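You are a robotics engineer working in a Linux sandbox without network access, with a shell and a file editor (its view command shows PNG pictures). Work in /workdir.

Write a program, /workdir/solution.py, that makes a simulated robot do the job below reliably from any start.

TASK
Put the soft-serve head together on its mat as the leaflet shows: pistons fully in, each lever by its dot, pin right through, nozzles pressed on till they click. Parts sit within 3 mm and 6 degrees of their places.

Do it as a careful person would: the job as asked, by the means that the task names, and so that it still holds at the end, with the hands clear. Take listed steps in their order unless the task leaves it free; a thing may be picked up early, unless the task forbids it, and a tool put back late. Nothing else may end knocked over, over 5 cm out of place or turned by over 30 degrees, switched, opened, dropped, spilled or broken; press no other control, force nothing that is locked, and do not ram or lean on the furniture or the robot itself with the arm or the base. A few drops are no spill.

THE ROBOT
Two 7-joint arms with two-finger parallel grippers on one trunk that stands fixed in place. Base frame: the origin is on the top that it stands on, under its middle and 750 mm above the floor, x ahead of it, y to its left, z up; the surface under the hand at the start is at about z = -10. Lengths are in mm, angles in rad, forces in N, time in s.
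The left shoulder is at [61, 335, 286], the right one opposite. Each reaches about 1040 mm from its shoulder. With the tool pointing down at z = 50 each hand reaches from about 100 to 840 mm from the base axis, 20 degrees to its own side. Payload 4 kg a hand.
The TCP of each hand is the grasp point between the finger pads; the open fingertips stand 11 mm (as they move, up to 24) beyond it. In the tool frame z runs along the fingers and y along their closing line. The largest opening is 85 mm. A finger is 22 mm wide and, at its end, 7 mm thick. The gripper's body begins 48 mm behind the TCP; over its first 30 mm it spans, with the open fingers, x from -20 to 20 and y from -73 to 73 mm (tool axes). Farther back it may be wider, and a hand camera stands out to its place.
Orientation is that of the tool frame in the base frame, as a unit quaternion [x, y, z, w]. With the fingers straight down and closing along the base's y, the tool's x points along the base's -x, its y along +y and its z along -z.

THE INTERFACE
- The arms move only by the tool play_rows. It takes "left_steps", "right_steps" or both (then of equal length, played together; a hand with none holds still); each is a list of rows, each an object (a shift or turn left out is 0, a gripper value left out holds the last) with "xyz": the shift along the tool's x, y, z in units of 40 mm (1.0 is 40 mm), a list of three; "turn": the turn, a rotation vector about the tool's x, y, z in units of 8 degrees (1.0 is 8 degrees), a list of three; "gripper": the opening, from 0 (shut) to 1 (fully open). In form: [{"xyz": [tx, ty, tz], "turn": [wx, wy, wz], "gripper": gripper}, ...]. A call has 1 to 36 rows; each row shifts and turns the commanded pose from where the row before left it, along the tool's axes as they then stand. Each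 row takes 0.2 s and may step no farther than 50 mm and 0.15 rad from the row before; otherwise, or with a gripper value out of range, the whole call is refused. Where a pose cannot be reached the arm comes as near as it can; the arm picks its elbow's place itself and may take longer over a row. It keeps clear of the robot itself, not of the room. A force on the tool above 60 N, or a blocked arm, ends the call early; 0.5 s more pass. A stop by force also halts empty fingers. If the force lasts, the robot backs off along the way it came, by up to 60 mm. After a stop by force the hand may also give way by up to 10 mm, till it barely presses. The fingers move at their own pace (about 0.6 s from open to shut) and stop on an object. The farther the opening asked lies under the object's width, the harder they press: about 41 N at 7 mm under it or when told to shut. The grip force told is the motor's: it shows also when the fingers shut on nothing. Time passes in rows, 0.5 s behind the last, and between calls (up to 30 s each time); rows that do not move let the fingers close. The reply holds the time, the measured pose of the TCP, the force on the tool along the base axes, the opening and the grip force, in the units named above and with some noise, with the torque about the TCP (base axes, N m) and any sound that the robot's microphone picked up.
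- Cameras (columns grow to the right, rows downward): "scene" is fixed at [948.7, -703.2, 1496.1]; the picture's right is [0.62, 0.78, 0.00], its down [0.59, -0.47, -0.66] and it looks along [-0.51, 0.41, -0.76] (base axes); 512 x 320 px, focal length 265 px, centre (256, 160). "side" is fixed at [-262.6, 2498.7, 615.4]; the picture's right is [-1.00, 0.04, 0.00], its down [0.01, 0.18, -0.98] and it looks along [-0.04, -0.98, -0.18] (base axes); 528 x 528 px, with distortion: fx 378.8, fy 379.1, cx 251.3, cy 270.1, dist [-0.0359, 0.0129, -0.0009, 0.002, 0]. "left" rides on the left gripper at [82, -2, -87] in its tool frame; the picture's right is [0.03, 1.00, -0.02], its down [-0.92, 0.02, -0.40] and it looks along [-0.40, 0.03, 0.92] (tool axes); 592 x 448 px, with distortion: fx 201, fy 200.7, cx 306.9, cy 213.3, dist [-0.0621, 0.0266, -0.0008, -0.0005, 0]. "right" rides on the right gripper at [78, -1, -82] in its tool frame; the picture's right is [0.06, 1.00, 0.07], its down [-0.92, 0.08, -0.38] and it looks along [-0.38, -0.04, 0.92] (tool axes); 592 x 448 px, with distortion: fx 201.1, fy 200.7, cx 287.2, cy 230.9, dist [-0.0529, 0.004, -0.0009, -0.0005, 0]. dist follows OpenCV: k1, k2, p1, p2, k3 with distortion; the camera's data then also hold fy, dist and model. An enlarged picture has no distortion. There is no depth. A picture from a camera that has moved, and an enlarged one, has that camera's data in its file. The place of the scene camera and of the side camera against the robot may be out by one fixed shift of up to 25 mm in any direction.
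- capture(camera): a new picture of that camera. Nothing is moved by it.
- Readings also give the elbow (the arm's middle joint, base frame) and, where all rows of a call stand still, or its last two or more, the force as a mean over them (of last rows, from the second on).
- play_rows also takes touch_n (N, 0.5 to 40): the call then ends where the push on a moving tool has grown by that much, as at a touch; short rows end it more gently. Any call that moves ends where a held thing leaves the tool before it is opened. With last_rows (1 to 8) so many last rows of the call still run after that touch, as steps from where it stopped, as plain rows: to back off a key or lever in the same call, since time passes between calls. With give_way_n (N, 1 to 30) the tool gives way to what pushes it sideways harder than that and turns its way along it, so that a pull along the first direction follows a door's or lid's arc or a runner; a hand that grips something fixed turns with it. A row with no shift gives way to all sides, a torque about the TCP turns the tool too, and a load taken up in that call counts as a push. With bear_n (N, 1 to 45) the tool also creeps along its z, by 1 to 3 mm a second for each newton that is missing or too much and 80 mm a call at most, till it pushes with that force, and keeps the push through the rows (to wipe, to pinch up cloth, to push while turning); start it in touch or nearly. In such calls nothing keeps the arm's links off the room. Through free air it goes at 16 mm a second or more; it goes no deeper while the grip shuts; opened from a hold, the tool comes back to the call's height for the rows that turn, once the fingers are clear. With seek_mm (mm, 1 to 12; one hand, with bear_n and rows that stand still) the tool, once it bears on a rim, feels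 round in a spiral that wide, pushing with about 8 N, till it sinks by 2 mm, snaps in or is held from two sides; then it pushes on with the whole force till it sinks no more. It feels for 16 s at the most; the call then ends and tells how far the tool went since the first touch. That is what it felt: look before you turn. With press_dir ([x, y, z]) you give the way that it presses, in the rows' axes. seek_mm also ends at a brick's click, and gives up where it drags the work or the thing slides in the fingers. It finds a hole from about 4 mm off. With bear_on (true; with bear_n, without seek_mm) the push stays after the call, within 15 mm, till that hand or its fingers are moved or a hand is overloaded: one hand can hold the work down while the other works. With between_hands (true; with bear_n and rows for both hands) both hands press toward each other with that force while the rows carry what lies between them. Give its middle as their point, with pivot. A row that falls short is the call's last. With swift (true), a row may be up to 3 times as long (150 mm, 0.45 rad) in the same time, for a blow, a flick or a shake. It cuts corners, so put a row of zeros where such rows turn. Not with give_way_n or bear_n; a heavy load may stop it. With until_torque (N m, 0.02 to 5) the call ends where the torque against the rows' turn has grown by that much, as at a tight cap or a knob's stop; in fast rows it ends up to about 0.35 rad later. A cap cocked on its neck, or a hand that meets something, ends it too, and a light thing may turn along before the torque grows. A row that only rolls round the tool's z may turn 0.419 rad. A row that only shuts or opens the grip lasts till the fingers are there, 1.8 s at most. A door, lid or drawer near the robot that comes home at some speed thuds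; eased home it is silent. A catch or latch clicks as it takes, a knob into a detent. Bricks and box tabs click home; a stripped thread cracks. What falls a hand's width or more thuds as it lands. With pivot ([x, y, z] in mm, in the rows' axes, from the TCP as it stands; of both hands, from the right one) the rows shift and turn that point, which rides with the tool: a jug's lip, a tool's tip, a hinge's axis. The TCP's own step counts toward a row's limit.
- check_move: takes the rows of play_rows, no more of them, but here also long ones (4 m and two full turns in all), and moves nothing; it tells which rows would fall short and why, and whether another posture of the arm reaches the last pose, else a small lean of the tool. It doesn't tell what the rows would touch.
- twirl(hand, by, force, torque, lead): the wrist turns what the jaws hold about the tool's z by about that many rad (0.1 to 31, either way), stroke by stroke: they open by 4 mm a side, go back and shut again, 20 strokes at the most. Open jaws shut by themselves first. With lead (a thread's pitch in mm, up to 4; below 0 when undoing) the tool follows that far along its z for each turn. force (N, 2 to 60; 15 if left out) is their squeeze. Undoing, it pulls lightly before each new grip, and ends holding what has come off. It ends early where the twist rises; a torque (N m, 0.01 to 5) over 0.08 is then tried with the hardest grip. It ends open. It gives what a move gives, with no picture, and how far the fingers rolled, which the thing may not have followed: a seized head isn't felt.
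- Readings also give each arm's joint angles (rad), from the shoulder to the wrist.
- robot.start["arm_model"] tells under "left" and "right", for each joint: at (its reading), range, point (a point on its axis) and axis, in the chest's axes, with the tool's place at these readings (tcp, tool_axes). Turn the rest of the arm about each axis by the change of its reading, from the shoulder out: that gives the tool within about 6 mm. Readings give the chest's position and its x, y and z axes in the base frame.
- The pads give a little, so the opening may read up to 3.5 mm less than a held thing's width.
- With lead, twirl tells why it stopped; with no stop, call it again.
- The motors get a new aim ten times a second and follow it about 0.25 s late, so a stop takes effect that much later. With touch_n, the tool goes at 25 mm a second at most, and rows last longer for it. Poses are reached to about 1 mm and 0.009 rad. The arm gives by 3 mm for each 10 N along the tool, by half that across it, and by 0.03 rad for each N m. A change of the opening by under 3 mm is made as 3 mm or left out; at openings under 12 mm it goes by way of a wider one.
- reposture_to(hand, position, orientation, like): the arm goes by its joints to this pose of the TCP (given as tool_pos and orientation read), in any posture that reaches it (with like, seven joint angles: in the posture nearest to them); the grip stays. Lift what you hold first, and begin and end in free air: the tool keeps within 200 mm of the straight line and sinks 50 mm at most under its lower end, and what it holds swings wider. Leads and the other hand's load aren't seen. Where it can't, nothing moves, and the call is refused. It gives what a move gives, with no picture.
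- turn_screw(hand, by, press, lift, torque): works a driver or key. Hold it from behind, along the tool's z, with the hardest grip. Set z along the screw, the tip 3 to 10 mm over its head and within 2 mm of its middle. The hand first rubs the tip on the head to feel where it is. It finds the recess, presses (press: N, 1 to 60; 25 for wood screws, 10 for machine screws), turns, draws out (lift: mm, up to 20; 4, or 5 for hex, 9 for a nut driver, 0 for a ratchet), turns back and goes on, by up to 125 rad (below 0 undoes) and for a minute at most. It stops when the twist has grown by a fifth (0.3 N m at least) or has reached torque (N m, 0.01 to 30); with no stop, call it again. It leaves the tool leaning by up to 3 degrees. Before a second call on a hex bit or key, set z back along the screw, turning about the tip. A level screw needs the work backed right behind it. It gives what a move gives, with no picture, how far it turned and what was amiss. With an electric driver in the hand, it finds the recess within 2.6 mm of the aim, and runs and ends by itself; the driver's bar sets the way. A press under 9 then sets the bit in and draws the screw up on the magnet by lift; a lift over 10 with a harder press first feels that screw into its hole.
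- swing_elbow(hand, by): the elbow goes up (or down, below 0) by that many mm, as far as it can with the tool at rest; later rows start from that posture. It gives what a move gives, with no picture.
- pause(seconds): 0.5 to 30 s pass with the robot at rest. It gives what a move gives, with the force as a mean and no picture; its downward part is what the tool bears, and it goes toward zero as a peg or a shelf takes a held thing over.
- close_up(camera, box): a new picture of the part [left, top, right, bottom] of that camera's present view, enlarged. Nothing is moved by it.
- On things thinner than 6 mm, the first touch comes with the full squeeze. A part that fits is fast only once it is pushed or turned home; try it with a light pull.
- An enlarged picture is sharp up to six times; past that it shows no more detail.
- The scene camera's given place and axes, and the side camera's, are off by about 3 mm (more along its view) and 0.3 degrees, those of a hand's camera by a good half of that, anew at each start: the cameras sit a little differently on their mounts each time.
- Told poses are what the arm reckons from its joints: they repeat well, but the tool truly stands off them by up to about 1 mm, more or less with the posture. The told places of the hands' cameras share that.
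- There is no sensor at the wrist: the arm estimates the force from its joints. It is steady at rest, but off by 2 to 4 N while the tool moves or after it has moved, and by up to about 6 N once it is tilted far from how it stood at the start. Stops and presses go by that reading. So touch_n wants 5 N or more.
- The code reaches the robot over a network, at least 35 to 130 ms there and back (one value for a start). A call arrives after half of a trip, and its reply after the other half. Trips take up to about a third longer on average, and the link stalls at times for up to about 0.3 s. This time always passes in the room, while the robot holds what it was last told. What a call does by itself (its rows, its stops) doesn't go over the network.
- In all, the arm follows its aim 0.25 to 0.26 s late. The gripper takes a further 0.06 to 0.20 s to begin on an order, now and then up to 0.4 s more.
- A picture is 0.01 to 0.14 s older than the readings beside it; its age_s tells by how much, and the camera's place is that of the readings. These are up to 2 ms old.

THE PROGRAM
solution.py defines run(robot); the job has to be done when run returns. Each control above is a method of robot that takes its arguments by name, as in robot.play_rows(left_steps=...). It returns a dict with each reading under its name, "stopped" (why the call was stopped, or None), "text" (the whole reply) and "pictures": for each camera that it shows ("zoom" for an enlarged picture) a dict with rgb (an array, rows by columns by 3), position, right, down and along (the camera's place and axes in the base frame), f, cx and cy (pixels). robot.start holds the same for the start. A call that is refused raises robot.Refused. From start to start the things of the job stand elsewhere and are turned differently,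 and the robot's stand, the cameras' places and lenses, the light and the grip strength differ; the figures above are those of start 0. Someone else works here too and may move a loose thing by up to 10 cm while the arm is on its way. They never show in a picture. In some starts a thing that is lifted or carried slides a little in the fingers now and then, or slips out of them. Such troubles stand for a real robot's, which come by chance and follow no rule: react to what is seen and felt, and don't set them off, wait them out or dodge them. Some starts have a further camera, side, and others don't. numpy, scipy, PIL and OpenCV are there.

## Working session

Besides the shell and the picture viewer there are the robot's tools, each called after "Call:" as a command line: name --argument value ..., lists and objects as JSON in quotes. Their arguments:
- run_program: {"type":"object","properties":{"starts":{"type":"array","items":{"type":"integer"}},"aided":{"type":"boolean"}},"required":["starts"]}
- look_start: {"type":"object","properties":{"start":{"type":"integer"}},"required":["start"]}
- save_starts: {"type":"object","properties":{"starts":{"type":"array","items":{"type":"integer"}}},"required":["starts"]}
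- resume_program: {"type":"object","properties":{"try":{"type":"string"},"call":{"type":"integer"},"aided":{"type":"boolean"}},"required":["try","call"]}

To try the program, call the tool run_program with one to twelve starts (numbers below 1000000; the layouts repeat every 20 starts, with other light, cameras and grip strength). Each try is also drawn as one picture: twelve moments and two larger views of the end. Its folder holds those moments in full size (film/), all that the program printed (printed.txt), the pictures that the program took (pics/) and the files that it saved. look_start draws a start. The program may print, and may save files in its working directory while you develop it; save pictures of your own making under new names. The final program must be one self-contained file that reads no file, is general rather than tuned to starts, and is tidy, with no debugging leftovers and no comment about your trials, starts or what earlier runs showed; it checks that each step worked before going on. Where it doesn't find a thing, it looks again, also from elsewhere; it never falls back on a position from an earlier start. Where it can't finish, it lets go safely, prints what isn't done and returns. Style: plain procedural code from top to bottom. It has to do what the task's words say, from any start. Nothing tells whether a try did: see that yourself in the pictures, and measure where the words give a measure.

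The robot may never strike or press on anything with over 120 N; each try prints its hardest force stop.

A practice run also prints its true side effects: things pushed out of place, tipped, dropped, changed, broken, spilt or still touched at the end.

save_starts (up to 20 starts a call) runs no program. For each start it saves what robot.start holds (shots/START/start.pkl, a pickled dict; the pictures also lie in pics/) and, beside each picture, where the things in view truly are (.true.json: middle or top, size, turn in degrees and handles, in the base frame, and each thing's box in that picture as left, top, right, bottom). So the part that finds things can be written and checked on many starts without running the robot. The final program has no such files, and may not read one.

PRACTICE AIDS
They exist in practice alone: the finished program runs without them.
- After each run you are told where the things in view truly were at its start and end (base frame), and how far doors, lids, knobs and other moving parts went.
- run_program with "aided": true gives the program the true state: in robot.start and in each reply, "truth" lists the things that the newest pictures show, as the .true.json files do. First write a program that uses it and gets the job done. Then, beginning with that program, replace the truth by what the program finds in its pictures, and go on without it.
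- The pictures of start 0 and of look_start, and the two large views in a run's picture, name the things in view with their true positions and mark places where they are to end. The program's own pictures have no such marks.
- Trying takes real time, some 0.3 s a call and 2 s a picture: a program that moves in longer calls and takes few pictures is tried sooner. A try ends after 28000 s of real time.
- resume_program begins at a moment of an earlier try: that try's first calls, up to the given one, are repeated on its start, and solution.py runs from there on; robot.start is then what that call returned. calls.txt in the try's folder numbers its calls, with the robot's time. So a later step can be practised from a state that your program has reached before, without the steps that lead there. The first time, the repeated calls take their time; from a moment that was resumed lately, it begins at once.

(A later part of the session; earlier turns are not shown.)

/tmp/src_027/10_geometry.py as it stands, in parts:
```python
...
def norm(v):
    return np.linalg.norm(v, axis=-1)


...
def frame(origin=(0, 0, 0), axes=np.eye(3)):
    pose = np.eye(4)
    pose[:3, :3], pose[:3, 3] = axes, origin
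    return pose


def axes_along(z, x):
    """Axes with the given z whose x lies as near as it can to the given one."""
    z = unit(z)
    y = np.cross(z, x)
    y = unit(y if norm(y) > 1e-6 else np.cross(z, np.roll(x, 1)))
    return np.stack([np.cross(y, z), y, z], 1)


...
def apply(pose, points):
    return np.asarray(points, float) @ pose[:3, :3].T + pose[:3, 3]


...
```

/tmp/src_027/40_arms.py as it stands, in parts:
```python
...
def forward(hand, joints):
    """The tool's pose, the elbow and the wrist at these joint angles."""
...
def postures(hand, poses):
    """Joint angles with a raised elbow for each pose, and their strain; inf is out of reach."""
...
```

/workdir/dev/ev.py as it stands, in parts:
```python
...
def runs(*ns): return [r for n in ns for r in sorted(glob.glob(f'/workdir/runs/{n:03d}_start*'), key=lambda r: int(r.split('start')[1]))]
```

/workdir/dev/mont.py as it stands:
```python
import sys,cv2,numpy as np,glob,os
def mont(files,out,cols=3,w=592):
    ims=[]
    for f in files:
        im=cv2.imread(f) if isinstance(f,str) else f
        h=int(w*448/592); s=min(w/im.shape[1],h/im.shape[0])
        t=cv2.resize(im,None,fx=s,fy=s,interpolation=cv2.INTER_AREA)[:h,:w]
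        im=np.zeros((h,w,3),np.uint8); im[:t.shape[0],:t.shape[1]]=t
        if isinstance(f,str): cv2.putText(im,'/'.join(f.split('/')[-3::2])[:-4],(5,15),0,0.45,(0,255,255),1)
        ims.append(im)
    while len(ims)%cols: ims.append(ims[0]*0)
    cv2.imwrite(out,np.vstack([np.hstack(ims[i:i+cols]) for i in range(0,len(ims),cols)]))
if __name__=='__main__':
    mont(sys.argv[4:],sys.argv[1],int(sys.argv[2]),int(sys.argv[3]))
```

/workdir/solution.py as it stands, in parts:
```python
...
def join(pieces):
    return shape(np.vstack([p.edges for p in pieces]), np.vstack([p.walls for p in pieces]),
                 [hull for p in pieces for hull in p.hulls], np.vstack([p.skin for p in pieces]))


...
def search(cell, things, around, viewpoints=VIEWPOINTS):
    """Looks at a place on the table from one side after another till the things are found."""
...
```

```bash
cd /workdir && cat dev/trace.py dev/lg.py dev/seg.py; sed -n 1,80p dev/ev.py
```

```text
# ======== development tracing
import pickle, time, traceback
np.set_printoptions(precision=2, suppress=True, linewidth=200)
_LOG = open('log.txt', 'w'); _S = Record(depth=0, cell=None, n=0, truth={}, k=0)
def LOG(*a):
    t = _S.cell.reading.get('time_s', 0) if _S.cell else 0
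    print(f'{t:6.1f} #{_S.n} c{time.process_time():.0f} ' + '. ' * _S.depth, *a, file=_LOG); _LOG.flush()
def _fmt(a):
    if isinstance(a, Record):
        if hasattr(a, 'robot'): return ''
        if hasattr(a, 'kind'): return name_of(a)
        if hasattr(a, 'rgb'): return 'view'
        return '{' + ' '.join(f'{k}={_fmt(v)}' for k, v in vars(a).items()) + '}'
    if isinstance(a, np.ndarray):
        return f'<{np.round(a[:3,3],1)} z{a[:3,2]} x{a[:3,0]}>' if a.shape == (4, 4) else str(a) if a.size < 8 else f'arr{a.shape}'
    if isinstance(a, (list, tuple, collections.deque)): return '[' + ' '.join(map(_fmt, a)) + ']' if len(a) < 4 else f'list{len(a)}'
    return f'{a:.2f}' if isinstance(a, float) else str(a)
def _wrap(name, enter=True, after=None):
    if name not in globals(): return
    f = globals()[name]
    def g(*a, **k):
        if enter: LOG(name, *[_fmt(x) for x in a], k or '')
        _S.depth += 1
        try: r = f(*a, **k)
        finally: _S.depth -= 1
        if after: after(r, *a, **k)
        elif not enter or r is not None: LOG(name, *([] if enter else [_fmt(x) for x in a[:3]]), '->', _fmt(r))
        return r
    globals()[name] = g
def _terr(t):
    n = {'pin': 'pivot pin', 'nozzle': 'star nozzle', 'stopper': 'air bleed stopper', 'block': 'dispenser block'}.get(t.kind, name_of(t))
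    if t.pose is None or n not in _S.truth: return ''
    c = middle(t.form, t.pose); return 'err' + str(min((c - x for x in _S.truth[n]), key=norm))
def _draw(tag, views, thing):
    if thing.pose is None: return
    for i, view in enumerate(views):
        im = getattr(view, 'im', None)
        if im is None: im = view.im = view.rgb[:, :, ::-1].copy()
        P, D, W = outline(thing.form, thing.pose, view.pose[:3, 3]); P = P[W > 0]
        for p in project(view, P[visible(view, P, [(thing.form, thing.pose)])]):
            cv2.circle(im, tuple(int(x) for x in np.round(p * 16)), 12, (255, 0, 255) if thing.seat is not None else (255, 128, 0), -1, cv2.LINE_AA, 4)
        cv2.imwrite(f'o{view.n:04d}.jpg', im, [cv2.IMWRITE_JPEG_QUALITY, 80])
def _rel(cell, t):
    if t.seat is None or t.pose is None or cell.block.pose is None: return ''
    r = inverse(seat_pose(cell, t)) @ t.pose
    return f'seat{r[:3,3]} tilt{r[:2,2]/DEG}' + (f' roll{r[1,0]/DEG:.1f}' if t.kind == 'lever' else '') if norm(r[:2, 3]) < 25 else ''
def _follow(r, cell, t, views, guesses, hold, sure=None):
    if t.pose is None: return LOG('follow', name_of(t), bool(r), f'{_S.sc[-1]:.2f}', [v.n for v in views])
    LOG('follow', name_of(t), bool(r), f'{_S.sc[-1]:.2f}', [v.n for v in views], len(guesses), 'moved', middle(t.form, t.pose) - middle(t.form, guesses[len(guesses) // 2 if len(guesses) < 100 else 0]),
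        f'{norm(turn_between(guesses[0], t.pose))/DEG:.1f}deg', _terr(t), _rel(cell, t)); _draw('f', views, t)
def _recognise(r, cell, t, ss):
    LOG('recognise', name_of(t), f'{min(_S.sc)*100:.0f}%', [s.view.n for s in ss], _fmt(t.pose), _terr(t)); _draw('r', [s.view for s in ss], t)
_S.sc = collections.deque([0], 2); _wrap('edge_score', False, lambda r, *a: _S.sc.append(r))
def _glide(r, cell, goals, *a, **k):
    hand, goal = next(iter(goals.items()))
    if k or not r or (a and a[0] in (16, 25, 50, 10, 12, 14, 20)):
        A = cell.block.pose[:3, :3] if cell.block.pose is not None else np.eye(3)
        LOG('glide', hand, *a, *k.values(), r, 'off', (tool_pose(cell, hand)[:3, 3] - goal[:3, 3]) @ A, 'F', force_on(cell, hand) @ A, 'oth', force_on(cell, OTHER[hand]) @ A,
            _rel(cell, cell.held[hand]) if cell.held[hand] else (tool_pose(cell, hand)[:3, 3] @ A).round(1))
def _view(v, *a): v.n = _S.n
def _cell(c, robot): _S.cell = c; c.robot = _Robot(robot)
class _Robot:
    def __init__(s, r): s.r = r; s.start = r.start; s.Refused = r.Refused
    def __getattr__(s, k):
        def g(**kw):
            try: r = getattr(s.r, k)(**kw)
            except s.Refused as e: _S.n += 1; LOG('REFUSED', k, str(e)[:200], kw.get('hand') and (joint_angles(_S.cell, kw['hand']), np.array(kw['like']), tool_pose(_S.cell, kw['hand'])[:3, 3], np.array(kw['position']))); raise
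            _S.n += 1
            for n in {t['name'] for t in r.get('truth') or []}: _S.truth[n] = [np.array(t['centre']) for t in r['truth'] if t['name'] == n]
            x = [l for l in r['text'].splitlines() if not l.startswith(('left_', 'right_', 'chest', 'time_s', 'left joints', 'right joints', 'head', 'hardest', 'stops so'))]
            if x and k not in ('close_up', 'capture'): LOG('TEXT', k, ' / '.join(x)[:150])
            return r
        return g
for _n in 'dab_in back_out clear_beside search find_again pick_up hand_over lay_down aim let_go press_home brace insert fit_part withdraw look_over press enter feed'.split(): _wrap(_n)
for _n in 'best_pick find_level close_on stand_aside best_push'.split(): _wrap(_n, False)
_wrap('follow', False, _follow); _wrap('recognise', False, _recognise); _wrap('glide_together', False, _glide); _wrap('hand_view', False, _view); _wrap('new_cell', False, _cell)
_wrap('grab', False, lambda r, c, h, p: LOG('grab', h, p.width)); _wrap('lose', False, lambda r, p, w: LOG('LOSE', r))
_wrap('survey_block', False, lambda r, c: LOG('block', _fmt(c.block.pose), f'{c.block.scale*166:.1f} {_S.sc[-1]:.2f}', _terr(c.block), c.mount))
import io
_EV = open('events.pkl', 'wb'); _FORMS = {}
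class _P(pickle.Pickler):
    def persistent_id(s, o):
        if isinstance(o, _Robot): return ('none',)
        if isinstance(o, dict) and 'time_s' in o and 'text' in o: return ('plain', {k: v for k, v in o.items() if k not in ('pictures', 'text', 'truth')})
        if isinstance(o, Record):
            if hasattr(o, 'rgb'): return ('view', {k: v for k, v in vars(o).items() if k not in ('rgb', 'slopes', 'im', 'free')})
            if hasattr(o, 'skin') and len(o.hulls) != 2: return ('form', _FORMS.get(id(o)))
def _snap(name):
    f = globals()[name]
    def g(*a, **k):
        b = io.BytesIO(); _P(b).dump((a, k)); pickle.dump((name, _S.n, dict(_S.truth), b.getvalue()), _EV); _EV.flush()
        return f(*a, **k)
    globals()[name] = g
for _n in 'find_level size_block calibrate recognise follow best_pick best_placing best_handover best_push best_brace best_rest travel read_dots fit_part insert press_home'.split():
    if _n in globals(): _snap(_n)
_wrap('gripper_shape', False, lambda r, gap: _FORMS.__setitem__(id(r), gap))
_wrap('as_view', False, lambda v, p, *a: setattr(v, 'key', (tuple(float(x) for x in p['position']), float(p['f']), float(p['cx']), float(p['cy']), p.get('age_s'))))
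def _main(f):
    def run(robot):
        try: f(robot)
        except Exception: LOG('CRASH', traceback.format_exc()); raise
    return run
run = _main(run)
def _leaf(r, cell, thing, views, *a):
    if thing is cell.leaflet and r and not _S.k:
        _S.k = 1
        for h in HANDS:
            c = apply(thing.pose @ SHEET, [(-210, 148, 0), (210, 148, 0), (210, -148, 0), (-210, -148, 0)]); v = look_at(cell, h, c, 5)
            M = cv2.getPerspectiveTransform(np.float32(project(v, c)), np.float32([(0, 0), (630, 0), (630, 445), (0, 445)]))
            cv2.imwrite(f'leaf_{h}.jpg', cv2.warpPerspective(v.rgb[:, :, ::-1], M, (630, 445)))
_wrap('find_level', False, _leaf)
"""compact view of a log: lg.py run from to"""
import sys, re, glob
run = glob.glob(f'/workdir/runs/*{sys.argv[1]}')[0] if not sys.argv[1].startswith('/') else sys.argv[1]
a, b = (int(x) for x in (sys.argv[2:4] or (0, 99999))); skip = sys.argv[4] if len(sys.argv) > 4 else 'ZZZ'
acc = []
def nums(s): return [float(x) for x in re.findall(r'-?\d+\.?\d*', s)]
def flush():
    if acc: print('   ', ' '.join(acc)); acc.clear()
def r1(s): return re.sub(r'\s+', ' ', re.sub(r'-?\d+\.\d*', lambda m: f'{float(m[0]):.1f}'.replace('-0.0', '0').replace('.0', ''), s)).replace('[ ', '[').replace(' ]', ']')
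for l in open(run + '/log.txt'):
    m = re.match(r'\s*([\d.]+) #(\d+) c\d+ [. ]*(.*)', l)
    if not m: continue
    t, n, s = float(m[1]), int(m[2]), m[3]
    if not a <= n <= b or re.search(skip, s): continue
    if s.startswith(('best_push', 'aim ', 'pick_up ->')) or 'changed by as much' in s: continue
    if s.startswith('glide'):
        g = re.match(r'glide (\w)\w+ (.*?) ?(True|False) off \[(.*?)\] F \[(.*?)\] oth \[(.*?)\] (.*)', s)
        off, F, O = nums(g[4]), nums(g[5]), nums(g[6]); k = max(range(3), key=lambda i: abs(F[i]))
        p = nums(g[7]) or [0,0,0]; pos = p[2] if 'seat' in g[7] else p[k]
        acc.append(f"{'' if g[3]=='True' else '!'}{pos:.1f}/{off[k]:.0f}/{'xyz'[k]}{F[k]:.0f}"); continue
    flush()
    if s.startswith('follow'):
        g = re.match(r'follow (.*?) (True|False) (\S+) (\[.*?\]) ?(\d*)(.*)', s); s = f"f {g[1]} {'' if g[2]=='True' else 'NO '}{g[3]} g{g[5]}" + r1(re.sub(r'moved \[.*?\] \S+deg' if g[5] != '1' else 'ZZ', '', g[6]))
    elif s.startswith(('insert', 'brace', 'search', 'enter', 'feed', 'press  ')): s = re.split(r'[{<]', s)[0][:30]
    else: s = r1(s)[:130]
    print(f'{t:.0f} #{n}', s)
flush()
"""seg.py run word: call ranges of fit_part for that kind"""
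import sys, re
L=[(int(m[1]), m[2]) for l in open(f'/workdir/runs/{sys.argv[1]}/log.txt') if (m:=re.match(r'\s*[\d.]+ #(\d+) c\d+ [. ]*fit_part +(.*)', l))]+[(9999,'')]
k=[i for i,(n,s) in enumerate(L) if sys.argv[2] in s]
print(*((L[k[0]][0]+1, L[k[-1]+1][0]) if k else (0,0)))
import sys, pickle, glob, time, io, json, os; sys.path.insert(0, '/workdir/dev')
for f in sorted(glob.glob('/workdir/src/*.py')): exec(compile(open(f).read(), f, 'exec'))
from mont import mont
np.set_printoptions(precision=2, suppress=True, linewidth=190)
@functools.lru_cache(4)
def pics(run):
    out = {}
    for f in glob.glob(run + '/pics/*.json'):
        if 'true' in f: continue
        p = json.load(open(f)); out[tuple(p['position']), p['f'], p['cx'], p['cy'], p.get('age_s')] = (f[:-4] + 'png', p)
    return out
class U(pickle.Unpickler):
    def persistent_load(s, p):
        if p[0] == 'none': return None
        if p[0] == 'plain': return p[1]
        if p[0] == 'form': return None if p[1] is None else gripper_shape(p[1])
        f, pic = pics(s.run)[p[1]['key']]; v = as_view(dict(pic, rgb=cv2.imread(f)[:, :, ::-1])); vars(v).update(p[1]); s.views.append(v); return v
def events(run, *names):
    run = run if os.path.isdir(run) else '/workdir/runs/' + run
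    out, f = [], open(run + '/events.pkl', 'rb')
    while True:
        try: name, n, truth, b = pickle.load(f)
        except Exception: return out
        def load(b=b):
            global look
            u = U(io.BytesIO(b)); u.run = run; u.views = []; a, k = u.load()
            for t in a[0].things + [x for x in a if hasattr(x, 'kind')]: resize(t, t.scale)
            for v in u.views:
                if hasattr(v, 'grey'): keep = look; look = lambda c, h: v; look_round(a[0], v.hand); look = keep
            return a
        if not names or name in names: out.append(Record(name=name, n=n, truth=truth, load=load))
NAMES = {'pin': 'pivot pin', 'nozzle': 'star nozzle', 'stopper': 'air bleed stopper', 'block': 'dispenser block'}
def terr(t, truth, pose=None):
    pose = t.pose if pose is None else pose; n = NAMES.get(t.kind, name_of(t))
    if pose is None or n not in truth: return np.full(3, np.nan)
    return min((middle(t.form, pose) - x for x in truth[n]), key=norm)
def draw(view, items, im=None, r=14):
    if im is None: im = view.rgb[:, :, ::-1].copy()
    for form, pose in items:
        P, D, W = outline(form, pose, view.pose[:3, 3]); P = P[W > 0]; W = W[W > 0]; k = visible(view, P, items)
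        for p, w in zip(project(view, P[k]), W[k]):
            cv2.circle(im, tuple(int(x) for x in np.round(p * 16)), r, (255, 0, 255) if w > .5 else (255, 128, 0), -1, cv2.LINE_AA, 4)
    return im
def runs(*ns): return [r for n in ns for r in sorted(glob.glob(f'/workdir/runs/{n:03d}_start*'), key=lambda r: int(r.split('start')[1]))]
```

```bash
cd /workdir && cat src/70_handling.py; python dev/seg.py 028_start163 nozzle
```

```text
# ---------------------------------------------------------------- keeping track

def name_of(thing):
    return f"{thing.colour} lever" if thing.kind == "lever" else thing.kind


def skin_of(thing):
    return apply(thing.pose, thing.form.skin)


def lose(thing, why):
    """Forgets a thing's pose. Gives the setback to raise."""
    thing.last_seen = middle(thing.form, thing.pose)
    thing.pose, thing.in_block, thing.home = None, None, False
    return Setback(f"the {name_of(thing)} {why}")


def follow(cell, thing, views, guesses, hold, least=SURE):
    """Updates a thing's pose if the views show it near one of the guesses. Tells how well they do, else 0."""
    screens = screens_near(cell, middle(thing.form, guesses[0]), [thing])
    pose = best_fit(views, thing.form, guesses, 3.5, 6, screens, hold)
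    score = edge_score(views, thing.form, pose, 0.7, screens)
    if score < least:
        return 0.0
    thing.pose = pose
    return score


def nudges(pose, size):
    return [shifted(pose, shift) for shift in level_grid((0, 0), size, 3, 0).reshape(-1, 3)]


def moved(form, before, after):
    """How far the farthest point of a shape has moved."""
    return norm(apply(after, form.skin) - apply(before, form.skin)).max()


def parts_in_block(cell):
    return [part for part in cell.parts if part.in_block is not None]


def check_block(cell, views):
    """Updates the pose of the block and the parts in it from the first view that can show it, and
    corrects the other views' camera places so that they see it there too."""
    block, screens = cell.block, screens_near(cell, cell.block.pose[:3, 3], [cell.block])
    usable = [view for view in views
              if (m := match_edges(view, block.form, block.pose, 1, screens)) and m.weights.sum() > 25]
    if usable:
        pose = shifted(block.pose, (cell.table + MAT - block.pose[2, 3]) * Z)
        farther = [nudge @ frame(axes=turn(angle * DEG * Z)) for nudge in nudges(pose, 24)[::2] for angle in (-6, 0, 6)]
        tries = (([pose], 0.55), (nudges(pose, 3), 0.5), (farther, 0.4))
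        if not any(follow(cell, block, usable[:1], guesses, STANDING, least) for guesses, least in tries):
            raise lose(block, "is no longer where it stood")
    for part in parts_in_block(cell):
        part.pose = block.pose @ part.in_block
    for view in usable[1:]:
        seen = fit_pose([view], block.form, block.pose, (3.5, 2.5, 1.5, 1, 0.7), screens, LEVEL)
        view.pose = block.pose @ inverse(seen) @ view.pose
    return views


def look_at_head(cell, hands, points=()):
    """Views of the block and further points, with the block's pose brought up to date."""
    scene = np.vstack([skin_of(cell.block), np.reshape(points, (-1, 3))])
    return check_block(cell, [look_at(cell, hand, scene, 22) for hand in hands])


def find_again(cell, thing):
    """Looks for a thing round where it was last seen, then all over the table."""
    part_hands(cell)
    search(cell, [thing], thing.last_seen)
    places = [np.array([x, y, 0]) for x in (420, 720) for y in (-480, -160, 160, 480)]
    for place in sorted(places, key=lambda place: norm(place - thing.last_seen)):
        if thing.pose is None:
            search(cell, [thing], place, VIEWPOINTS[:2])
    if thing.pose is None:
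        raise Setback(f"the {name_of(thing)} is not to be seen")


# ---------------------------------------------------------------- handling parts

def stand_aside(cell, hand):
    axes = tool_axes(heading(45 * DEG * SIDE[hand]), 20 * DEG, SIDE[hand] * Y)
    return any(travel(cell, hand, frame((520, y * SIDE[hand], z), axes)) for y, z in ((520, 220), (420, 340)))


def part_hands(cell):
    """Takes both hands aside; one that the other was in the way of goes last."""
    for hand in [hand for hand in HANDS if not stand_aside(cell, hand)]:
        stand_aside(cell, hand)


def make_way(cell, hand, tools):
    """Takes the other hand away if it would be near this one at any of these poses."""
    other_form, other_pose = gripper(cell, OTHER[hand])
    points = apply(other_pose, other_form.skin)
    rooms = [min(clearance(cell, gripper_shape(50), tool, points, 20, floor=False),
                 arm_clearance(cell, hand, tool, joints, spine_now(cell, OTHER[hand]), leaflet=False))
             for tool, joints in zip(tools, postures(hand, tools)[0])]
    if min(rooms) < 20:
        stand_aside(cell, OTHER[hand])


def reach(cell, hand, goal):
    """Travels to a pose; if need be the other hand goes aside, and then this one goes a longer way round."""
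    for aside in (None, OTHER[hand], hand):
        if (aside is None or stand_aside(cell, aside)) and travel(cell, hand, goal):
            return
    raise Setback(f"the {hand} hand finds no free way")


def join_other(cell, hand, goal):
    """Travels to a pose near the other hand, which stays where it is."""
    if not (travel(cell, hand, goal) or stand_aside(cell, hand) and travel(cell, hand, goal)):
        raise Setback(f"the {hand} hand finds no free way to the other")


def close_on(cell, hand, part, tool, width):
    """Goes in from the hover to the grip and shuts the fingers. Tells if they hold the part."""
    goal = part.pose @ tool
    glide(cell, hand, advanced(goal, -16))
    glide(cell, hand, goal, 25, touch_n=10)
    set_gap(cell, hand, 0)
    return abs(finger_gap(cell, hand) - width + 0.7) < 2.5


def grab(cell, hand, part):
    cell.held = {hand: part, OTHER[hand]: None}
    part.in_hand, part.width = inverse(tool_pose(cell, hand)) @ part.pose, finger_gap(cell, hand)
    part.in_block, part.home = None, False


def let_go(cell, hand, opening):
    """Opens the fingers and draws them back."""
    cell.held[hand] = None
    set_gap(cell, hand, opening)
    glide(cell, hand, advanced(cell.aim[hand], -HOVER))


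def pick_up(cell, part):
    """Takes the part from where it lies. Tells which hand has it."""
    plan = best_pick(cell, part)
    if plan is None:
        clear_beside(cell, part)
        raise lose(part, "lies where the fingers can't get at it")
    hand, planned = plan.hand, part.pose
    hover = advanced(planned @ plan.tool, -HOVER)
    make_way(cell, hand, [hover, planned @ plan.tool])
    roomy = clearance(cell, gripper_shape(50), hover, surroundings(cell), 8) >= 8
    set_gap(cell, hand, max(plan.opening, 50 * roomy))
    part.tried.append(hover[:3, 3])
    reach(cell, hand, hover)
    least = CLEAR if part.attempts < 2 and part.kind != "pin" else SURE
    if not follow(cell, part, [look_at(cell, hand, skin_of(part), 12)], nudges(part.pose, 3), CLOSE, least):
        raise lose(part, "is no longer where it lay")
    if moved(part.form, planned, part.pose) > 8:
        raise Setback(f"the {name_of(part)} has shifted")
    set_gap(cell, hand, plan.opening)
    if not close_on(cell, hand, part, plan.tool, plan.width):
        let_go(cell, hand, plan.opening)
        raise lose(part, "didn't come between the fingers")
    grab(cell, hand, part)
    glide(cell, hand, shifted(cell.aim[hand], HOVER * Z), 70)
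    return hand


def check_grip(cell, hand, part, views):
    """Measures how the part sits in the fingers, in which it may have slid or swung."""
    tool, (least, enough) = tool_pose(cell, hand), (FAINT, CLEAR) if part.kind == "pin" else (SURE, SHARP)
    score = follow(cell, part, views, [part.pose], CLOSE, least)
    if score < enough:
        pads, farthest = apply(tool, (fingertip(part.width) - 6) * Z), 5 if score > SURE else 12
        slips = [turned(shifted(part.pose, tool[:3, :3] @ (x, 0, z) * farthest), angle * DEG * tool[:3, 1], pads)
                 for x in np.linspace(-1, 1, 7) for z in np.linspace(-0.5, 1, 7) for angle in range(-40, 41, 5)]
        if not (follow(cell, part, views, slips, CLOSE, max(score + 0.1, SURE)) or score):
            raise Setback(f"the {name_of(part)} doesn't sit in the fingers as thought")
    part.in_hand = inverse(tool) @ part.pose


def hand_over(cell, giver, part):
    """Passes the part to the other hand, in a grip by which that can seat it."""
    plans = (best_handover(cell, giver, part, inverse(part.in_hand), part.width, room) for room in (3, 1))
    taker, plan = OTHER[giver], next(filter(None, plans), None)
    if plan is None:
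        lay_down(cell, giver, part)
        raise Setback(f"the {name_of(part)} has to be taken in another grip")
    offer = plan.offer @ inverse(part.in_hand)
    make_way(cell, giver, [offer, advanced(offer, 60)])
    reach(cell, giver, offer)
    set_gap(cell, taker, plan.width + 18)
    join_other(cell, taker, advanced(part.pose @ plan.tool, -HOVER))
    check_grip(cell, giver, part, [look_at(cell, taker, skin_of(part))])
    if moved(part.form, plan.offer, part.pose) > 6:
        raise Setback(f"the {name_of(part)} has slid in the fingers")
    cell.held[giver] = None
    if not close_on(cell, taker, part, plan.tool, plan.width):
        cell.held[giver] = part
        let_go(cell, taker, plan.width + 18)
        raise Setback(f"the {taker} hand didn't get hold of the {name_of(part)}")
    opening = part.width + 14
    grab(cell, taker, part)
    let_go(cell, giver, opening)
    return taker


def lay_down(cell, hand, part):
    """Lays the held part on the table, to be found and taken afresh."""
    for y in (330, 150, 500):
        if watch(cell, hand, np.array([520, y * SIDE[hand], cell.table]), slope_up(90 * SIDE[hand], 80), 330):
            rest = best_rest(cell, hand, part, look_round(cell, hand))
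            if rest is not None:
                make_way(cell, hand, [rest, advanced(rest, -HOVER), shifted(rest, HOVER * Z)])
                reach(cell, hand, shifted(rest, 35 * Z))
                glide(cell, hand, rest, 20, touch_n=6)
                let_go(cell, hand, part.width + 12)
                lose(part, "was laid down")
                return
    raise Setback(f"there is no free spot for the {name_of(part)}")


def clear_beside(cell, part):
    """Lays aside the nearest loose part that can be taken from beside this one."""
    def gap(other):
        return distance_to(other.form, other.pose, skin_of(part)).min()

    for other in sorted((t for t in known(cell, [part]) if t.colour and t.in_block is None), key=gap):
        if gap(other) < 40 and best_pick(cell, other):
            lay_down(cell, pick_up(cell, other), other)
            return


def holder_of(cell, part):
    return next((hand for hand in HANDS if cell.held[hand] is part), None)


def fetch(cell, part):
    """Gets the part into a hand that can seat it. Gives that hand and how it will."""
    hand = holder_of(cell, part) or pick_up(cell, part)
    for _ in range(3):
        check_grip(cell, hand, part, [look_at(cell, hand, skin_of(part))])
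        if placing := best_placing(cell, hand, part, inverse(part.in_hand), part.width, room=0):
            return hand, placing
        hand = hand_over(cell, hand, part)
    raise Setback(f"the {name_of(part)} can't be seated as it is held")


167 9999
```

```bash
cd /workdir && python dev/lg.py 028_start163 167 330 'stand_aside|follow block|look_over' | cut -c1-420
```

```text
321 #170 f nozzle 0.59 g9 err[-1.8 0.7 -2.9] 
    35.4/-0/z2
326 #174 close_on right nozzle -> True
326 #174 grab right 30.4
328 #176 f nozzle 0.58 g1 moved [1 0.4 0.8] 2.3deg err[-1.5 0.1 -2] 
328 #176 insert  right nozzle 
340 #180 f nozzle 0.56 g1 moved [-0.2 0.1 0.2] 0.4deg err[-0.7 -1.6 -1.4] 
340 #180 brace  left nozzle [
351 #185 enter  [right] nozzle 
351 #186 f nozzle 0.55 g1 moved [0.1 0 0.1] 0.4deg err[-0.8 -1.8 -1.4] 
352 #188 f nozzle 0.53 g1 moved [0.1 0.3 -0.1] 0.5deg err[-0.8 -0.6 -1.9] seat[-0.5 0.1 16.1] tilt[-0.1 -0.8]
    !7.6/-8/y-2
355 #190 press  
    7.0/-4/y-8 5.4/-7/y-11 4.5/-12/y-18 1.0/-15/y-19 -1.3/-21/y-29 -0.5/1/x3
361 #196 press -> False
361 #196 let_go right 42.4 
366 #201 f nozzle NO 0.02 g1 moved [1.6 0.4 -1.9] 105.2deg err[1.3 5.2 -1.7] seat[1.6 -1.9 -0.5] tilt[-0.2 0.1]
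366 #201 f nozzle NO 0.30 g8 err[1.3 5.2 -1.7] seat[1.6 -1.9 -0.5] tilt[-0.2 0.1]
374 #207 f nozzle NO 0.23 g1 moved [1.6 0.4 -1.9] 105.2deg err[2 6.4 -1.4] seat[1.6 -1.9 -0.5] tilt[-0.2 0.1]
374 #207 f nozzle 0.45 g8 err[-0.2 0.2 0.1] seat[-0.3 -0.2 5.8] tilt[0.1 -0.8]
374 #207 press_home nozzle 
382 #209 brace  left nozzle [
    117.2/-4/y-5
392 #217 press  
    117.6/-8/y-11 118.4/-13/y-17 119.1/-17/y-21 119.5/-23/y-28 120.2/-28/y-33 120.7/-33/y-40 121.2/-39/y-48
399 #225 TEXT play_rows stopped in row 2 (right hand): the arm was blocked; the commanded pose is now the measured one
    !39.1/-11/z3 117.9/-2/y-4
401 #226 press -> False
412 #236 f nozzle NO 0.25 g1 moved [-0.6 -5.7 -0.3] 0.8deg err[-0.1 0.7 -0.9] seat[-0.3 -0.2 5.8] tilt[0.1 -0.8]
412 #236 f nozzle 0.46 g8 err[0.1 0.8 -0.6] seat[-0.1 0.1 5.7] tilt[0.3 -0.7]
412 #236 fit_part nozzle 
412 #236 press_home nozzle 
416 #238 brace  left nozzle [
    118.4/-4/y-5
426 #246 press  
    119.9/-8/y-12 120.4/-13/y-15 120.7/-18/y-23 121.6/-23/y-31 122.1/-28/y-37 123.3/-33/y-44 123.5/-38/y-50
432 #254 TEXT play_rows stopped in row 2 (left hand): the arm was blocked; the commanded pose is now the measured one
    !121.2/-43/y-3 35.1/-2/z-3
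435 #255 press -> False
446 #265 f nozzle NO 0.24 g1 moved [-0.4 -5.6 -0.1] 0.8deg err[0.1 0.5 -0.5] seat[-0.1 0.1 5.7] tilt[0.3 -0.7]
446 #265 f nozzle 0.45 g8 err[0.1 0.4 -0.5] seat[-0.1 0 5.7] tilt[0.3 -0.6]
446 #265 fit_part nozzle 
446 #265 press_home nozzle 
450 #267 brace  left nozzle [
    120.4/-4/y-6
458 #275 press  
    121.1/-8/y-10 122.0/-12/y-15 122.4/-16/y-21 122.7/-21/y-28 123.3/-26/y-35 123.6/-31/y-42 124.2/-36/y-48
465 #283 TEXT play_rows stopped in row 2 (left hand): the arm was blocked; the commanded pose is now the measured one
    !121.7/-44/y-5 120.8/-1/y-6
468 #284 press -> False
478 #294 f nozzle NO 0.22 g1 moved [-0.4 -5.7 -0.1] 0.7deg err[-0.2 0.6 -0.5] seat[-0.1 0 5.7] tilt[0.3 -0.6]
478 #294 f nozzle 0.46 g8 err[-0.2 0.6 -0.6] seat[-0.1 0 5.7] tilt[0.1 -0.7]
478 #294 fit_part nozzle 
478 #294 press_home nozzle 
482 #296 brace  left nozzle [
    36.8/-0/z4
491 #304 press  
    121.7/-8/y-11 122.3/-13/y-17 122.7/-18/y-23 123.4/-23/y-30 124.3/-28/y-37 124.7/-33/y-43 125.1/-38/y-50
498 #312 TEXT play_rows stopped in row 2 (left hand): the arm was blocked; the commanded pose is now the measured one
    !35.1/-13/z4 121.9/-1/y-3
500 #313 press -> False
511 #323 f nozzle NO 0.25 g1 moved [-0.4 -5.7 -0.1] 0.7deg err[-0.7 -0.1 -0.6] seat[-0.1 0 5.7] tilt[0.1 -0.7]
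511 #323 f nozzle 0.52 g8 err[-0.5 -0.2 -0.6] seat[0 0.1 5.8] tilt[0.4 -1.4]
511 #323 fit_part nozzle 
511 #323 press_home nozzle 
515 #325 brace  left nozzle [
```

```bash
cd /workdir && cat > dev/snap.py <<'EOF'
"""forces at which nozzles snapped: snap.py run..."""
import sys, re, glob
def nums(s): return [float(x) for x in re.findall(r'-?\d+\.?\d*', s)]
for n in sys.argv[1:]:
  for run in sorted(glob.glob(f'/workdir/runs/{int(n):03d}_start*'), key=lambda r: int(r.split('start')[1])):
    out, kind, mode, inpress = [], '', '', False
    for l in open(run + '/log.txt'):
        m = re.match(r'\s*([\d.]+) #(\d+) c\d+ [. ]*(.*)', l)
        if not m: continue
        s = m[3]
        if s.startswith('fit_part'): kind = s.split()[-1]
        if kind != 'nozzle': continue
        if s.startswith('insert'): mode = 'g'
        if s.startswith('press_home'): mode = 't'
        if s.startswith('press  '): inpress, top, side, blocked = True, 0, 0, ''
        if inpress and 'blocked' in s: blocked = 'B'
        if inpress and s.startswith('glide'):
            g = re.search(r'F \[(.*?)\] oth', s); F = nums(g[1])
            if abs(F[1]) > top: top, side = abs(F[1]), (F[0], F[2])
        if s.startswith('press ->'):
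            inpress = False; out.append(f"{mode}{top:.0f}{blocked}" + ('*' if 'True' in s else '-') + (' |' if 'True' in s else ''))
    print(run.split('/')[-1], ' '.join(out))
EOF
python dev/snap.py 21 24 27 28; grep -c astray runs/027_start140/solution.py runs/028_start163/solution.py 2>/dev/null; ls runs/028_start163 | grep -v jpg
```

```text
021_start100 g27* | g13* | g20* |
021_start101 g34* | g34- t35* | g34* |
021_start104 g26* | g31* | g31B- t17* |
021_start105 g15* | g14* | g16* |
021_start106 g37* | g34* | g33* |
021_start108 g8* | g8* | g11* |
021_start109 g16* | g16* | g21* |
021_start112 g36* | g37* | g34* |
021_start116 g29* | g30- t26- t38- t37- t31- t31- t41- t23- t32-
021_start118 g30* | g30* | g23* |
024_start122 g25* | g20* | g34B* |
024_start123 g15* | g10* | g13* |
024_start124 g38* | g38B* | g30* |
024_start130 g31* | g35* | g31* |
024_start131 g16* | g12* | g17* |
024_start133 g11* | g5* | g10* |
024_start134 g34* | g29* | g31B* |
024_start135 g34B* | g30* | g36* |
024_start136 g35* | g31* | g30* |
024_start137 g4* | g15* | g9* |
024_start139 g18- t30* | g25- t20* | g20* |
027_start140 g18* | g20* | g21* |
027_start141 g25* | g19* | g33* |
027_start145 g29* | g38* | g36* |
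027_start146 g42- t26* | g40- t31* | g38B- t34* |
027_start147 g16* | g19* | g19* |
027_start148 g25* | g30* | g20* |
027_start149 g35* | g34* | g36* |
027_start150 g15* | g18* | g12* |
027_start151 g18* | g18* | g11* |
027_start152 g28* | g31* | g28* |
027_start155 g9* | g11* | g9* |
027_start158 g37* | g36* | g25* |
028_start161 g17* | g37* | g27* |
028_start162 g13* | g10* | g12* |
028_start163 g29- t48B- t50B- t48B- t50B- t49B- t48B- t50B- t49B* | g33- t40B- t43B- t45B- t39B- t40B- t40B- t42B- t39B- t41B- t40B- t43B- t38B-
028_start164 g19* | g20* | g12* |
028_start166 g13* | g25* | g16* |
028_start168 g42-
028_start170 g31* | g34B- t35* | g32* |
028_start173 
028_start174 g26* | g32B- t34* | g23* |
028_start176 g14* | g13* | g13* |
028_start177 
028_start179 g31* | g39* | g35B* |
runs/027_start140/solution.py:0
runs/028_start163/solution.py:2
calls.txt
events.pkl
film
film.png
log.txt
pics
printed.txt
solution.py
```

```bash
cd /workdir && sed -n 215,228p runs/028_start163/calls.txt | cut -c1-300; grep -n '#2[01][0-9] \|#22[0-6] ' runs/028_start163/log.txt | sed -n 1,60p | grep -v follow | cut -c1-260
```

```text
215 389.0 s close_up
216 390.6 s play_rows
217 391.9 s play_rows
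218 392.9 s play_rows
219 393.9 s play_rows
220 394.8 s play_rows
221 395.8 s play_rows
222 396.7 s play_rows
223 397.7 s play_rows
224 398.6 s play_rows
225 400.1 s play_rows
226 400.9 s play_rows
227 401.6 s play_rows
228 402.8 s play_rows
177: 365.9 #201 c87 . .  look_over  [nozzle] 
181: 373.7 #207 c87 .  press_home  nozzle 
182: 373.7 #207 c87 . .  best_push  right <[536.3 108.5  24. ] z[-0.05 -1.    0.  ] x[ 1.   -0.05 -0.  ]> -> <[530.5  90.1  42.3] z[ 0.26  0.33 -0.91] x[-0.04  0.94  0.33]>
183: 382.1 #209 c87 . .  brace  left nozzle [<[517.3  67.6  87.7] z[ 0.26  0.33 -0.91] x[-0.04  0.94  0.33]> <[530.5  90.1  42.3] z[ 0.26  0.33 -0.91] x[-0.04  0.94  0.33]> <[530.8  95.9  42.3] z[ 0.26  0.33 -0.91] x[-0.04  0.94  0.33]>] 0 
184: 382.1 #209 c87 . . .  best_push  left <[542.8 239.8  24.5] z[ 0.05  1.   -0.  ] x[0. 0. 1.]> -> <[543.7 258.4  43.5] z[-0.02 -0.34 -0.94] x[-0.04 -0.94  0.34]>
187: 391.9 #217 c88 . .  glide right 16 9 True off [-0.11 -3.67 -0.73] F [-1.37 -4.67  2.3 ] oth [-0.7  -0.03  0.3 ] [524.6 117.2  40.9]
188: 391.9 #217 c88 . .  press  {'right': array([ 0.05,  1.  , -0.  ]), 'left': array([-0.05, -1.  ,  0.  ])} 53 9.00 [0.1 1.  0.5] 
189: 392.9 #218 c88 . . .  glide right 16 True off [ 0.88 -8.18 -1.73] F [ -3.69 -10.69   2.9 ] oth [-1.6   8.13  0.9 ] [525.6 117.6  39.9]
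190: 393.9 #219 c88 . . .  glide right 16 True off [  2.33 -12.72  -2.63] F [ -2.59 -16.75   2.8 ] oth [-4.22 14.81  3.2 ] [526.3 118.4  39.8]
191: 394.8 #220 c88 . . .  glide right 16 True off [  4.12 -17.43  -3.81] F [ -2.08 -21.13   3.2 ] oth [-5.55 21.56  3.5 ] [526.7 119.1  39.5]
192: 395.8 #221 c88 . . .  glide right 16 True off [  5.8  -22.62  -4.93] F [ -2.16 -27.64   4.5 ] oth [-5.17 28.18  3.8 ] [526.7 119.5  39.5]
193: 396.7 #222 c88 . . .  glide right 16 True off [  7.05 -27.78  -6.15] F [ -1.7  -32.92   2.8 ] oth [-7.6  34.77  6.  ] [526.3 120.2  39.4]
194: 397.7 #223 c88 . . .  glide right 16 True off [  8.16 -33.2   -7.55] F [ -2.26 -39.96   3.9 ] oth [-6.56 40.33  6.  ] [526.1 120.7  39.2]
195: 398.6 #224 c88 . . .  glide right 16 True off [  9.29 -38.67  -9.11] F [ -5.09 -47.8    5.7 ] oth [-6.49 42.94  9.  ] [526.  121.2  39. ]
196: 398.6 #225 c88 . . . .  TEXT play_rows stopped in row 2 (right hand): the arm was blocked; the commanded pose is now the measured one
197: 400.1 #225 c88 . . .  glide right 16 False off [ 10.01 -45.89 -10.53] F [-0.82 -1.64  3.  ] oth [ 1.77  0.59 -0.3 ] [525.6 119.4  39.1]
198: 400.9 #226 c88 . . .  glide right 50 True off [ 1.16 -1.59 -2.93] F [-0.12 -3.71 -2.8 ] oth [1.16 2.96 1.1 ] [525.9 117.9  38.7]
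199: 400.9 #226 c88 . .  press -> False
```

```bash
cd /workdir && cat src/20_shapes.py
```

```text
# ---------------------------------------------------------------- the things, at nominal size
# Block: x runs along the row of bores, y from the spouts to the bores' mouths, z up from its foot.
# Parts: z runs from the end that goes in first (a lever: from its hub's foot) to the outer end.

MAT, BOARD = 6, 9.5
STATIONS = (-52, 0, 52)
COLOURS = ("brown", "yellow", "pink")


def block_shape():
    pieces = [box((-83, 83), (-36, 36), (0, 48), 3)]
    for side in (-1, 1):
        pieces.append(circle((26 * side, -15, 48), Z, 5.2))
        for inner, outer in ((6.6, 45.4), (58.6, 74.9)):
            pieces += [box((inner * side, outer * side), (18.2, 35.9), (48, 67.7)),
                       circle((inner * side, 28, 59), -side * X, 3.6),
                       circle((outer * side, 28, 59), side * X, 3.6)]
    spout = lathe([(0, 11), (10, 11), (12, 9)])
    for x in STATIONS:
        pieces += [circle((x, -12, 48.1), Z, 7.5), circle((x, 36, 24), Y, 11.5),
                   circle((x, -48, 24), -Y, 6.5),
                   placed(spout, frame((x, -36, 24), axes_along(-Y, X)))]
    return join(pieces)


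def lever_shape():
    return join([box((-5.8, 5.8), (-11.9, 15.9), (0.1, 21.9)), box((-5.8, 5.8), (16, 25.8), (7, 18.9)),
                 box((-5.8, 5.8), (18, 26), (-13, 7)), box((-4, 4), (20, 24), (-17, -16)),
                 circle((5.8, 4, 11), X, 4.2), circle((-5.8, 4, 11), -X, 4.2),
                 lathe([(22, 4), (33, 4), (33, 6.8), (37, 8.5), (71.2, 8.5), (75, 6)])])


def piston_shape():
    body = lathe([(0, 8.5), (2.5, 11), (69.7, 11), (69.7, 6), (81.3, 6), (81.3, 11), (93, 11),
                  (94, 10)], 3)
    return join([body] + [shape(lathe([(z - 0.5, 11), (z + 0.5, 11)]).edges) for z in (9, 56)])


def lever_board_shape():
    pieces = [box((-130, 130), (-110, 110), (0, 9.5), 3.5), box((-60, 60), (-95, -71), (9.5, 32))]
    for x in (-75, 0, 75):
        pieces += [box((x - 12, x + 12), (-28, -2), (9.5, 30)), box((x - 15, x + 15), (58, 77.5), (9.5, 14))]
        for side in (-1, 1):
            pieces += [box((x + 6.7 * side, x + 12 * side), (-28, -2), (30, 40)),
                       box((x + 15.5 * side, x + 18.5 * side), (58, 77.5), (9.5, 22.5))]
    return join(pieces)


def piston_board_shape():
    pieces = [box((-130, 130), (-100, 100), (0, 9.5), 3.5)]
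    for x, y, side in itertools.product((-75, 0, 75), (-24.5, -68.5), (-1, 1)):
        pieces.append(box((x + 11.4 * side, x + 15.7 * side), (y - 4, y + 4), (9.5, 26)))
    for x, side in itertools.product((-50, 50), (-1, 1)):
        pieces.append(box((x - 4, x + 4), (72 + 3.5 * side, 72 + 9.6 * side), (9.5, 29.5)))
    return join(pieces)


def leaflet_shape():
    """The sheet, facing along x with the middle of its foot at the origin, and the room that its stand takes."""
    sheet = placed(box((-3, 0), (-210, 210), (0, 297), 10), frame(axes=turn(-27 * DEG * Y)))
    return join([sheet, shape(skin=box((-190, -70), (-210, 210), (0, 130), 16).skin)])


SHAPES = {
    "block": block_shape(),
    "piston": piston_shape(),
    "nozzle": join([lathe([(0, 15), (18, 15), (23, 9)]), circle((0, 0, 0), -Z, 11.5)]),
    "stopper": lathe([(0, 3.6), (2, 4.75), (19.3, 4.75), (19.3, 8), (33.4, 8), (34.9, 6.5)], 1.2),
    "lever": lever_shape(),
    "pin": join([lathe([(0, 0.6), (6, 2.8)], 0.5), lathe([(6, 2.8), (154, 2.8)], 5),
                 lathe([(154, 7.9), (168.2, 7.9), (170, 6.5)], 1)]),
    "lever board": lever_board_shape(),
    "piston board": piston_board_shape(),
    "leaflet": leaflet_shape(),
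}


def new_thing(kind, colour=None, scale=1.0, seat=None):
    """A thing of the job. Its pose is None while that isn't known.

    A part's seat is its place in the block's frame, and in_block its pose there once it is put in.
    """
    return Record(kind=kind, colour=colour, scale=scale, form=placed(SHAPES[kind], np.eye(4), scale),
                  pose=None, last_seen=np.array([570.0, 0, 0]), seat=seat, in_block=None,
                  home=False, clicked=False, presses=0, attempts=0, tried=[])


def resize(thing, scale):
    thing.scale, thing.form = scale, placed(SHAPES[thing.kind], np.eye(4), scale)


def fingertip(gap):
    """How far the fingertips stand beyond the TCP at an opening."""
    return np.sqrt(57.15 ** 2 - (gap / 2 - 5.8) ** 2) - 32.6


def pads_shape():
    """The open fingers' pads in the tool frame, with only their straight, free edges."""
    pads = join([box((-11, 11), (42.6 * side, 50.1 * side), (-26.3, 11.2), 1.5) for side in (-1, 1)])
    x, y, z = pads.edges[:, :3].T
    pads.edges = pads.edges[((abs(x) < 6) | (z < 6)) & ((abs(y) < 50) | (z > 0))]
    return pads


PADS = pads_shape()
FULL_GAP = 85


@functools.cache
def gripper_shape(gap):
    half, tip = min(gap, FULL_GAP) / 2, fingertip(min(gap, FULL_GAP))
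    pieces = [box((-20, 20), (-42, 42), (-95, -48), 8), lathe([(-230, 42), (-150, 39), (-92, 39)], 8),
              box((-55, -30), (-18, 18), (-122, -78), 8), box((62, 102), (-25, 25), (-120, -76), 8),
              box((30, 70), (-15, 15), (-128, -98), 8), box((30, 74), (-48, 48), (-165, -132), 8)]
    for side in (-1, 1):
        pieces += [box((-11, 11), (side * half, side * (half + 7.5)), (tip - 38, tip)),
                   box((-8, 8), (side * (half + 7), side * (half + 13.5)), (tip - 40, tip - 6), 4),
                   box((-14, 14), (side * half, side * (half + 16)), (tip - 60, tip - 37), 4),
                   box((-14, 14), (side * (half + 14), side * (half + 34)), (-60, tip - 43), 4),
                   box((-20, 20), (side * 8, side * (half + 14)), (-80, tip - 58), 6),
                   box((-14, 14), (side * 40, side * (62 + 0.3 * half)), (-95, -38), 6)]
    return join(pieces)
```

```bash
cd /workdir && cat > dev/blk.py <<'EOF'
exec(open('/workdir/dev/ev.py').read())
import re
def nums(s): return [float(x) for x in re.findall(r'-?\d+\.?\d*', s)]
def levers(hand, tool, way):
    q = postures(hand, [tool])[0][0]; p = forward(hand, q)[0]
    return np.array([(apply(forward(hand, q + 1e-4 * e)[0], 24 * Z) - apply(p, 24 * Z)) @ way / 1e-4 for e in np.eye(7)])
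for run in runs(21, 24, 27, 28):
    last, kind, F = {}, '', None
    for l in open(run + '/log.txt'):
        m = re.match(r'\s*([\d.]+) #(\d+) c\d+ [. ]*(.*)', l)
        if not m: continue
        s = m[3]
        if s.startswith('fit_part'): kind = s.split()[-1]
        if kind != 'nozzle': continue
        if s.startswith(('insert', 'press_home')): last = {}
        if s.startswith('best_push') and 'None' not in s:
            hand = s.split()[1]; a, b = s.split('->'); a, b = nums(a), nums(b)
            last[hand] = (frame(b[:3], axes_along(np.array(b[3:6]), np.array(b[6:9]))), np.array(a[3:6]))
        if s.startswith('press  '): top, who = None, ''
        if s.startswith('glide') and ' 16 True' in s:
            g = re.search(r'off \[(.*?)\] F \[(.*?)\] oth \[(.*?)\]', s); top = (norm(np.array(nums(g[1]))), abs(nums(g[2])[1]), abs(nums(g[3])[1]))
        if 'blocked' in s: who = re.search(r'\((\w+) hand', s)[1]
        if s.startswith('press ->') and top and (who or top[1] > 36):
            print(run[-12:], who or '-', np.round(top), *[f'{h[0]}{np.abs(levers(h, *last[h])).round()[:6]}' for h in sorted(last)])
EOF
python dev/blk.py
```

```text
021_start104 right [33. 31. 33.] l[626.  82. 433. 120. 167. 130.]
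021_start106 - [28. 37. 36.] l[415. 108. 459. 223. 117. 172.]
021_start112 - [24. 36. 37.] l[459.  98. 485. 197. 142. 141.]
021_start112 - [28. 37. 37.] l[525.  84. 511. 160. 170. 108.]
021_start116 - [27. 38. 30.] l[548.  87. 510. 158. 181. 182.] r[464. 227. 392. 431. 137.  14.]
021_start116 - [27. 37. 29.] l[551.  94. 504. 169. 186. 180.] r[453. 233. 376. 442. 138.  50.]
021_start116 - [28. 41. 33.] l[556. 107. 493. 189. 190. 182.] r[444. 191. 392. 344. 186. 165.]
024_start122 left [32. 34. 40.] l[629.   1. 608.   2. 172.  71.]
024_start124 - [28. 38. 42.] l[522.  69. 518. 133. 166. 189.]
024_start124 left [29. 38. 43.] l[579.  88. 461. 141. 146. 151.]
024_start134 right [33. 31. 35.] l[326.  82. 413. 168. 154. 154.]
024_start135 right [35. 34. 49.] l[437. 100. 432. 178. 145. 150.]
024_start135 - [26. 36. 46.] l[542.  91. 469. 156. 127. 167.]
027_start145 - [33. 38. 38.] l[441.  60. 451. 109. 144. 128.]
027_start146 - [33. 42. 37.] l[419. 105. 463. 216. 116. 175.]
027_start146 - [36. 40. 35.] l[478.  93. 496. 184. 148. 136.]
027_start146 right [37. 38. 38.] l[554.  69. 520. 128. 185.  99.]
027_start158 - [30. 37. 44.] l[513.  89. 505. 171. 167. 107.]
027_start158 - [35. 36. 42.] l[589.  43. 487.  71. 143. 127.]
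028_start161 - [26. 37. 38.] l[476. 201. 444. 374. 125. 130.]
028_start163 right [41. 48. 43.] l[487.  31. 530.  67. 192. 151.] r[455. 220. 409. 418. 127.  66.]
028_start163 left [40. 50. 44.] l[489.  34. 531.  72. 192. 154.] r[450. 137. 457. 268. 144.  98.]
028_start163 left [39. 48. 44.] l[490.  35. 532.  73. 192. 154.] r[451. 137. 457. 267. 144.  96.]
028_start163 left [41. 50. 44.] l[491.  35. 532.  73. 193. 153.] r[452. 137. 458. 267. 145.  96.]
028_start163 left [41. 49. 44.] l[490.  32. 532.  68. 194. 150.] r[457. 134. 462. 262. 144.  98.]
028_start163 left [40. 48. 45.] l[492.  35. 532.  74. 193. 153.] r[453. 137. 458. 267. 145.  94.]
028_start163 right [41. 50. 43.] l[494.  38. 534.  80. 193. 156.] r[449. 140. 455. 274. 142.  96.]
028_start163 left [40. 49. 42.] l[497.  41. 534.  86. 197. 155.] r[444. 143. 450. 279. 143.  92.]
028_start163 right [36. 40. 33.] l[551.  69. 521. 129. 184. 175.] r[507. 208. 436. 394. 150.  26.]
028_start163 right [36. 43. 34.] l[551.  68. 522. 127. 182. 176.] r[512. 206. 439. 388. 155.  23.]
028_start163 right [38. 45. 36.] l[552.  68. 521. 127. 182. 176.] r[512. 206. 439. 388. 155.  21.]
028_start163 right [37. 39. 31.] l[552.  68. 521. 128. 183. 176.] r[513. 206. 439. 388. 155.  20.]
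028_start163 right [38. 40. 31.] l[554.  71. 519. 133. 185. 175.] r[509. 209. 434. 395. 152.  17.]
028_start163 right [35. 40. 33.] l[554.  72. 519. 134. 186. 175.] r[509. 209. 433. 397. 153.   5.]
028_start163 right [36. 42. 33.] l[553.  70. 519. 130. 188. 173.] r[514. 206. 437. 389. 157.  13.]
028_start163 right [35. 39. 35.] l[555.  73. 518. 136. 186. 175.] r[510. 209. 432. 397. 154.   1.]
028_start163 right [36. 41. 33.] l[555.  74. 518. 136. 187. 175.] r[510. 209. 431. 397. 155.   2.]
028_start163 left [37. 40. 38.] l[556.  74. 517. 138. 187. 175.] r[511. 210. 431. 398. 155.   4.]
028_start163 right [39. 43. 34.] l[555.  72. 517. 133. 189. 172.] r[516. 169. 475. 331. 115. 122.]
028_start163 right [36. 38. 32.] l[556.  73. 517. 134. 189. 172.] r[516. 169. 474. 331. 115. 123.]
028_start168 - [29. 42. 45.] l[342. 164. 394. 371. 145. 155.]
028_start170 right [34. 34. 37.] l[526.  84. 505. 161. 176.  95.]
028_start174 right [35. 32. 38.] l[264. 244. 274. 438. 166.   3.]
028_start179 - [33. 38. 39.] l[581.  53. 485.  87. 138. 129.]
028_start179 left [32. 35. 37.] l[635.  82. 541. 146. 132. 147.]
```

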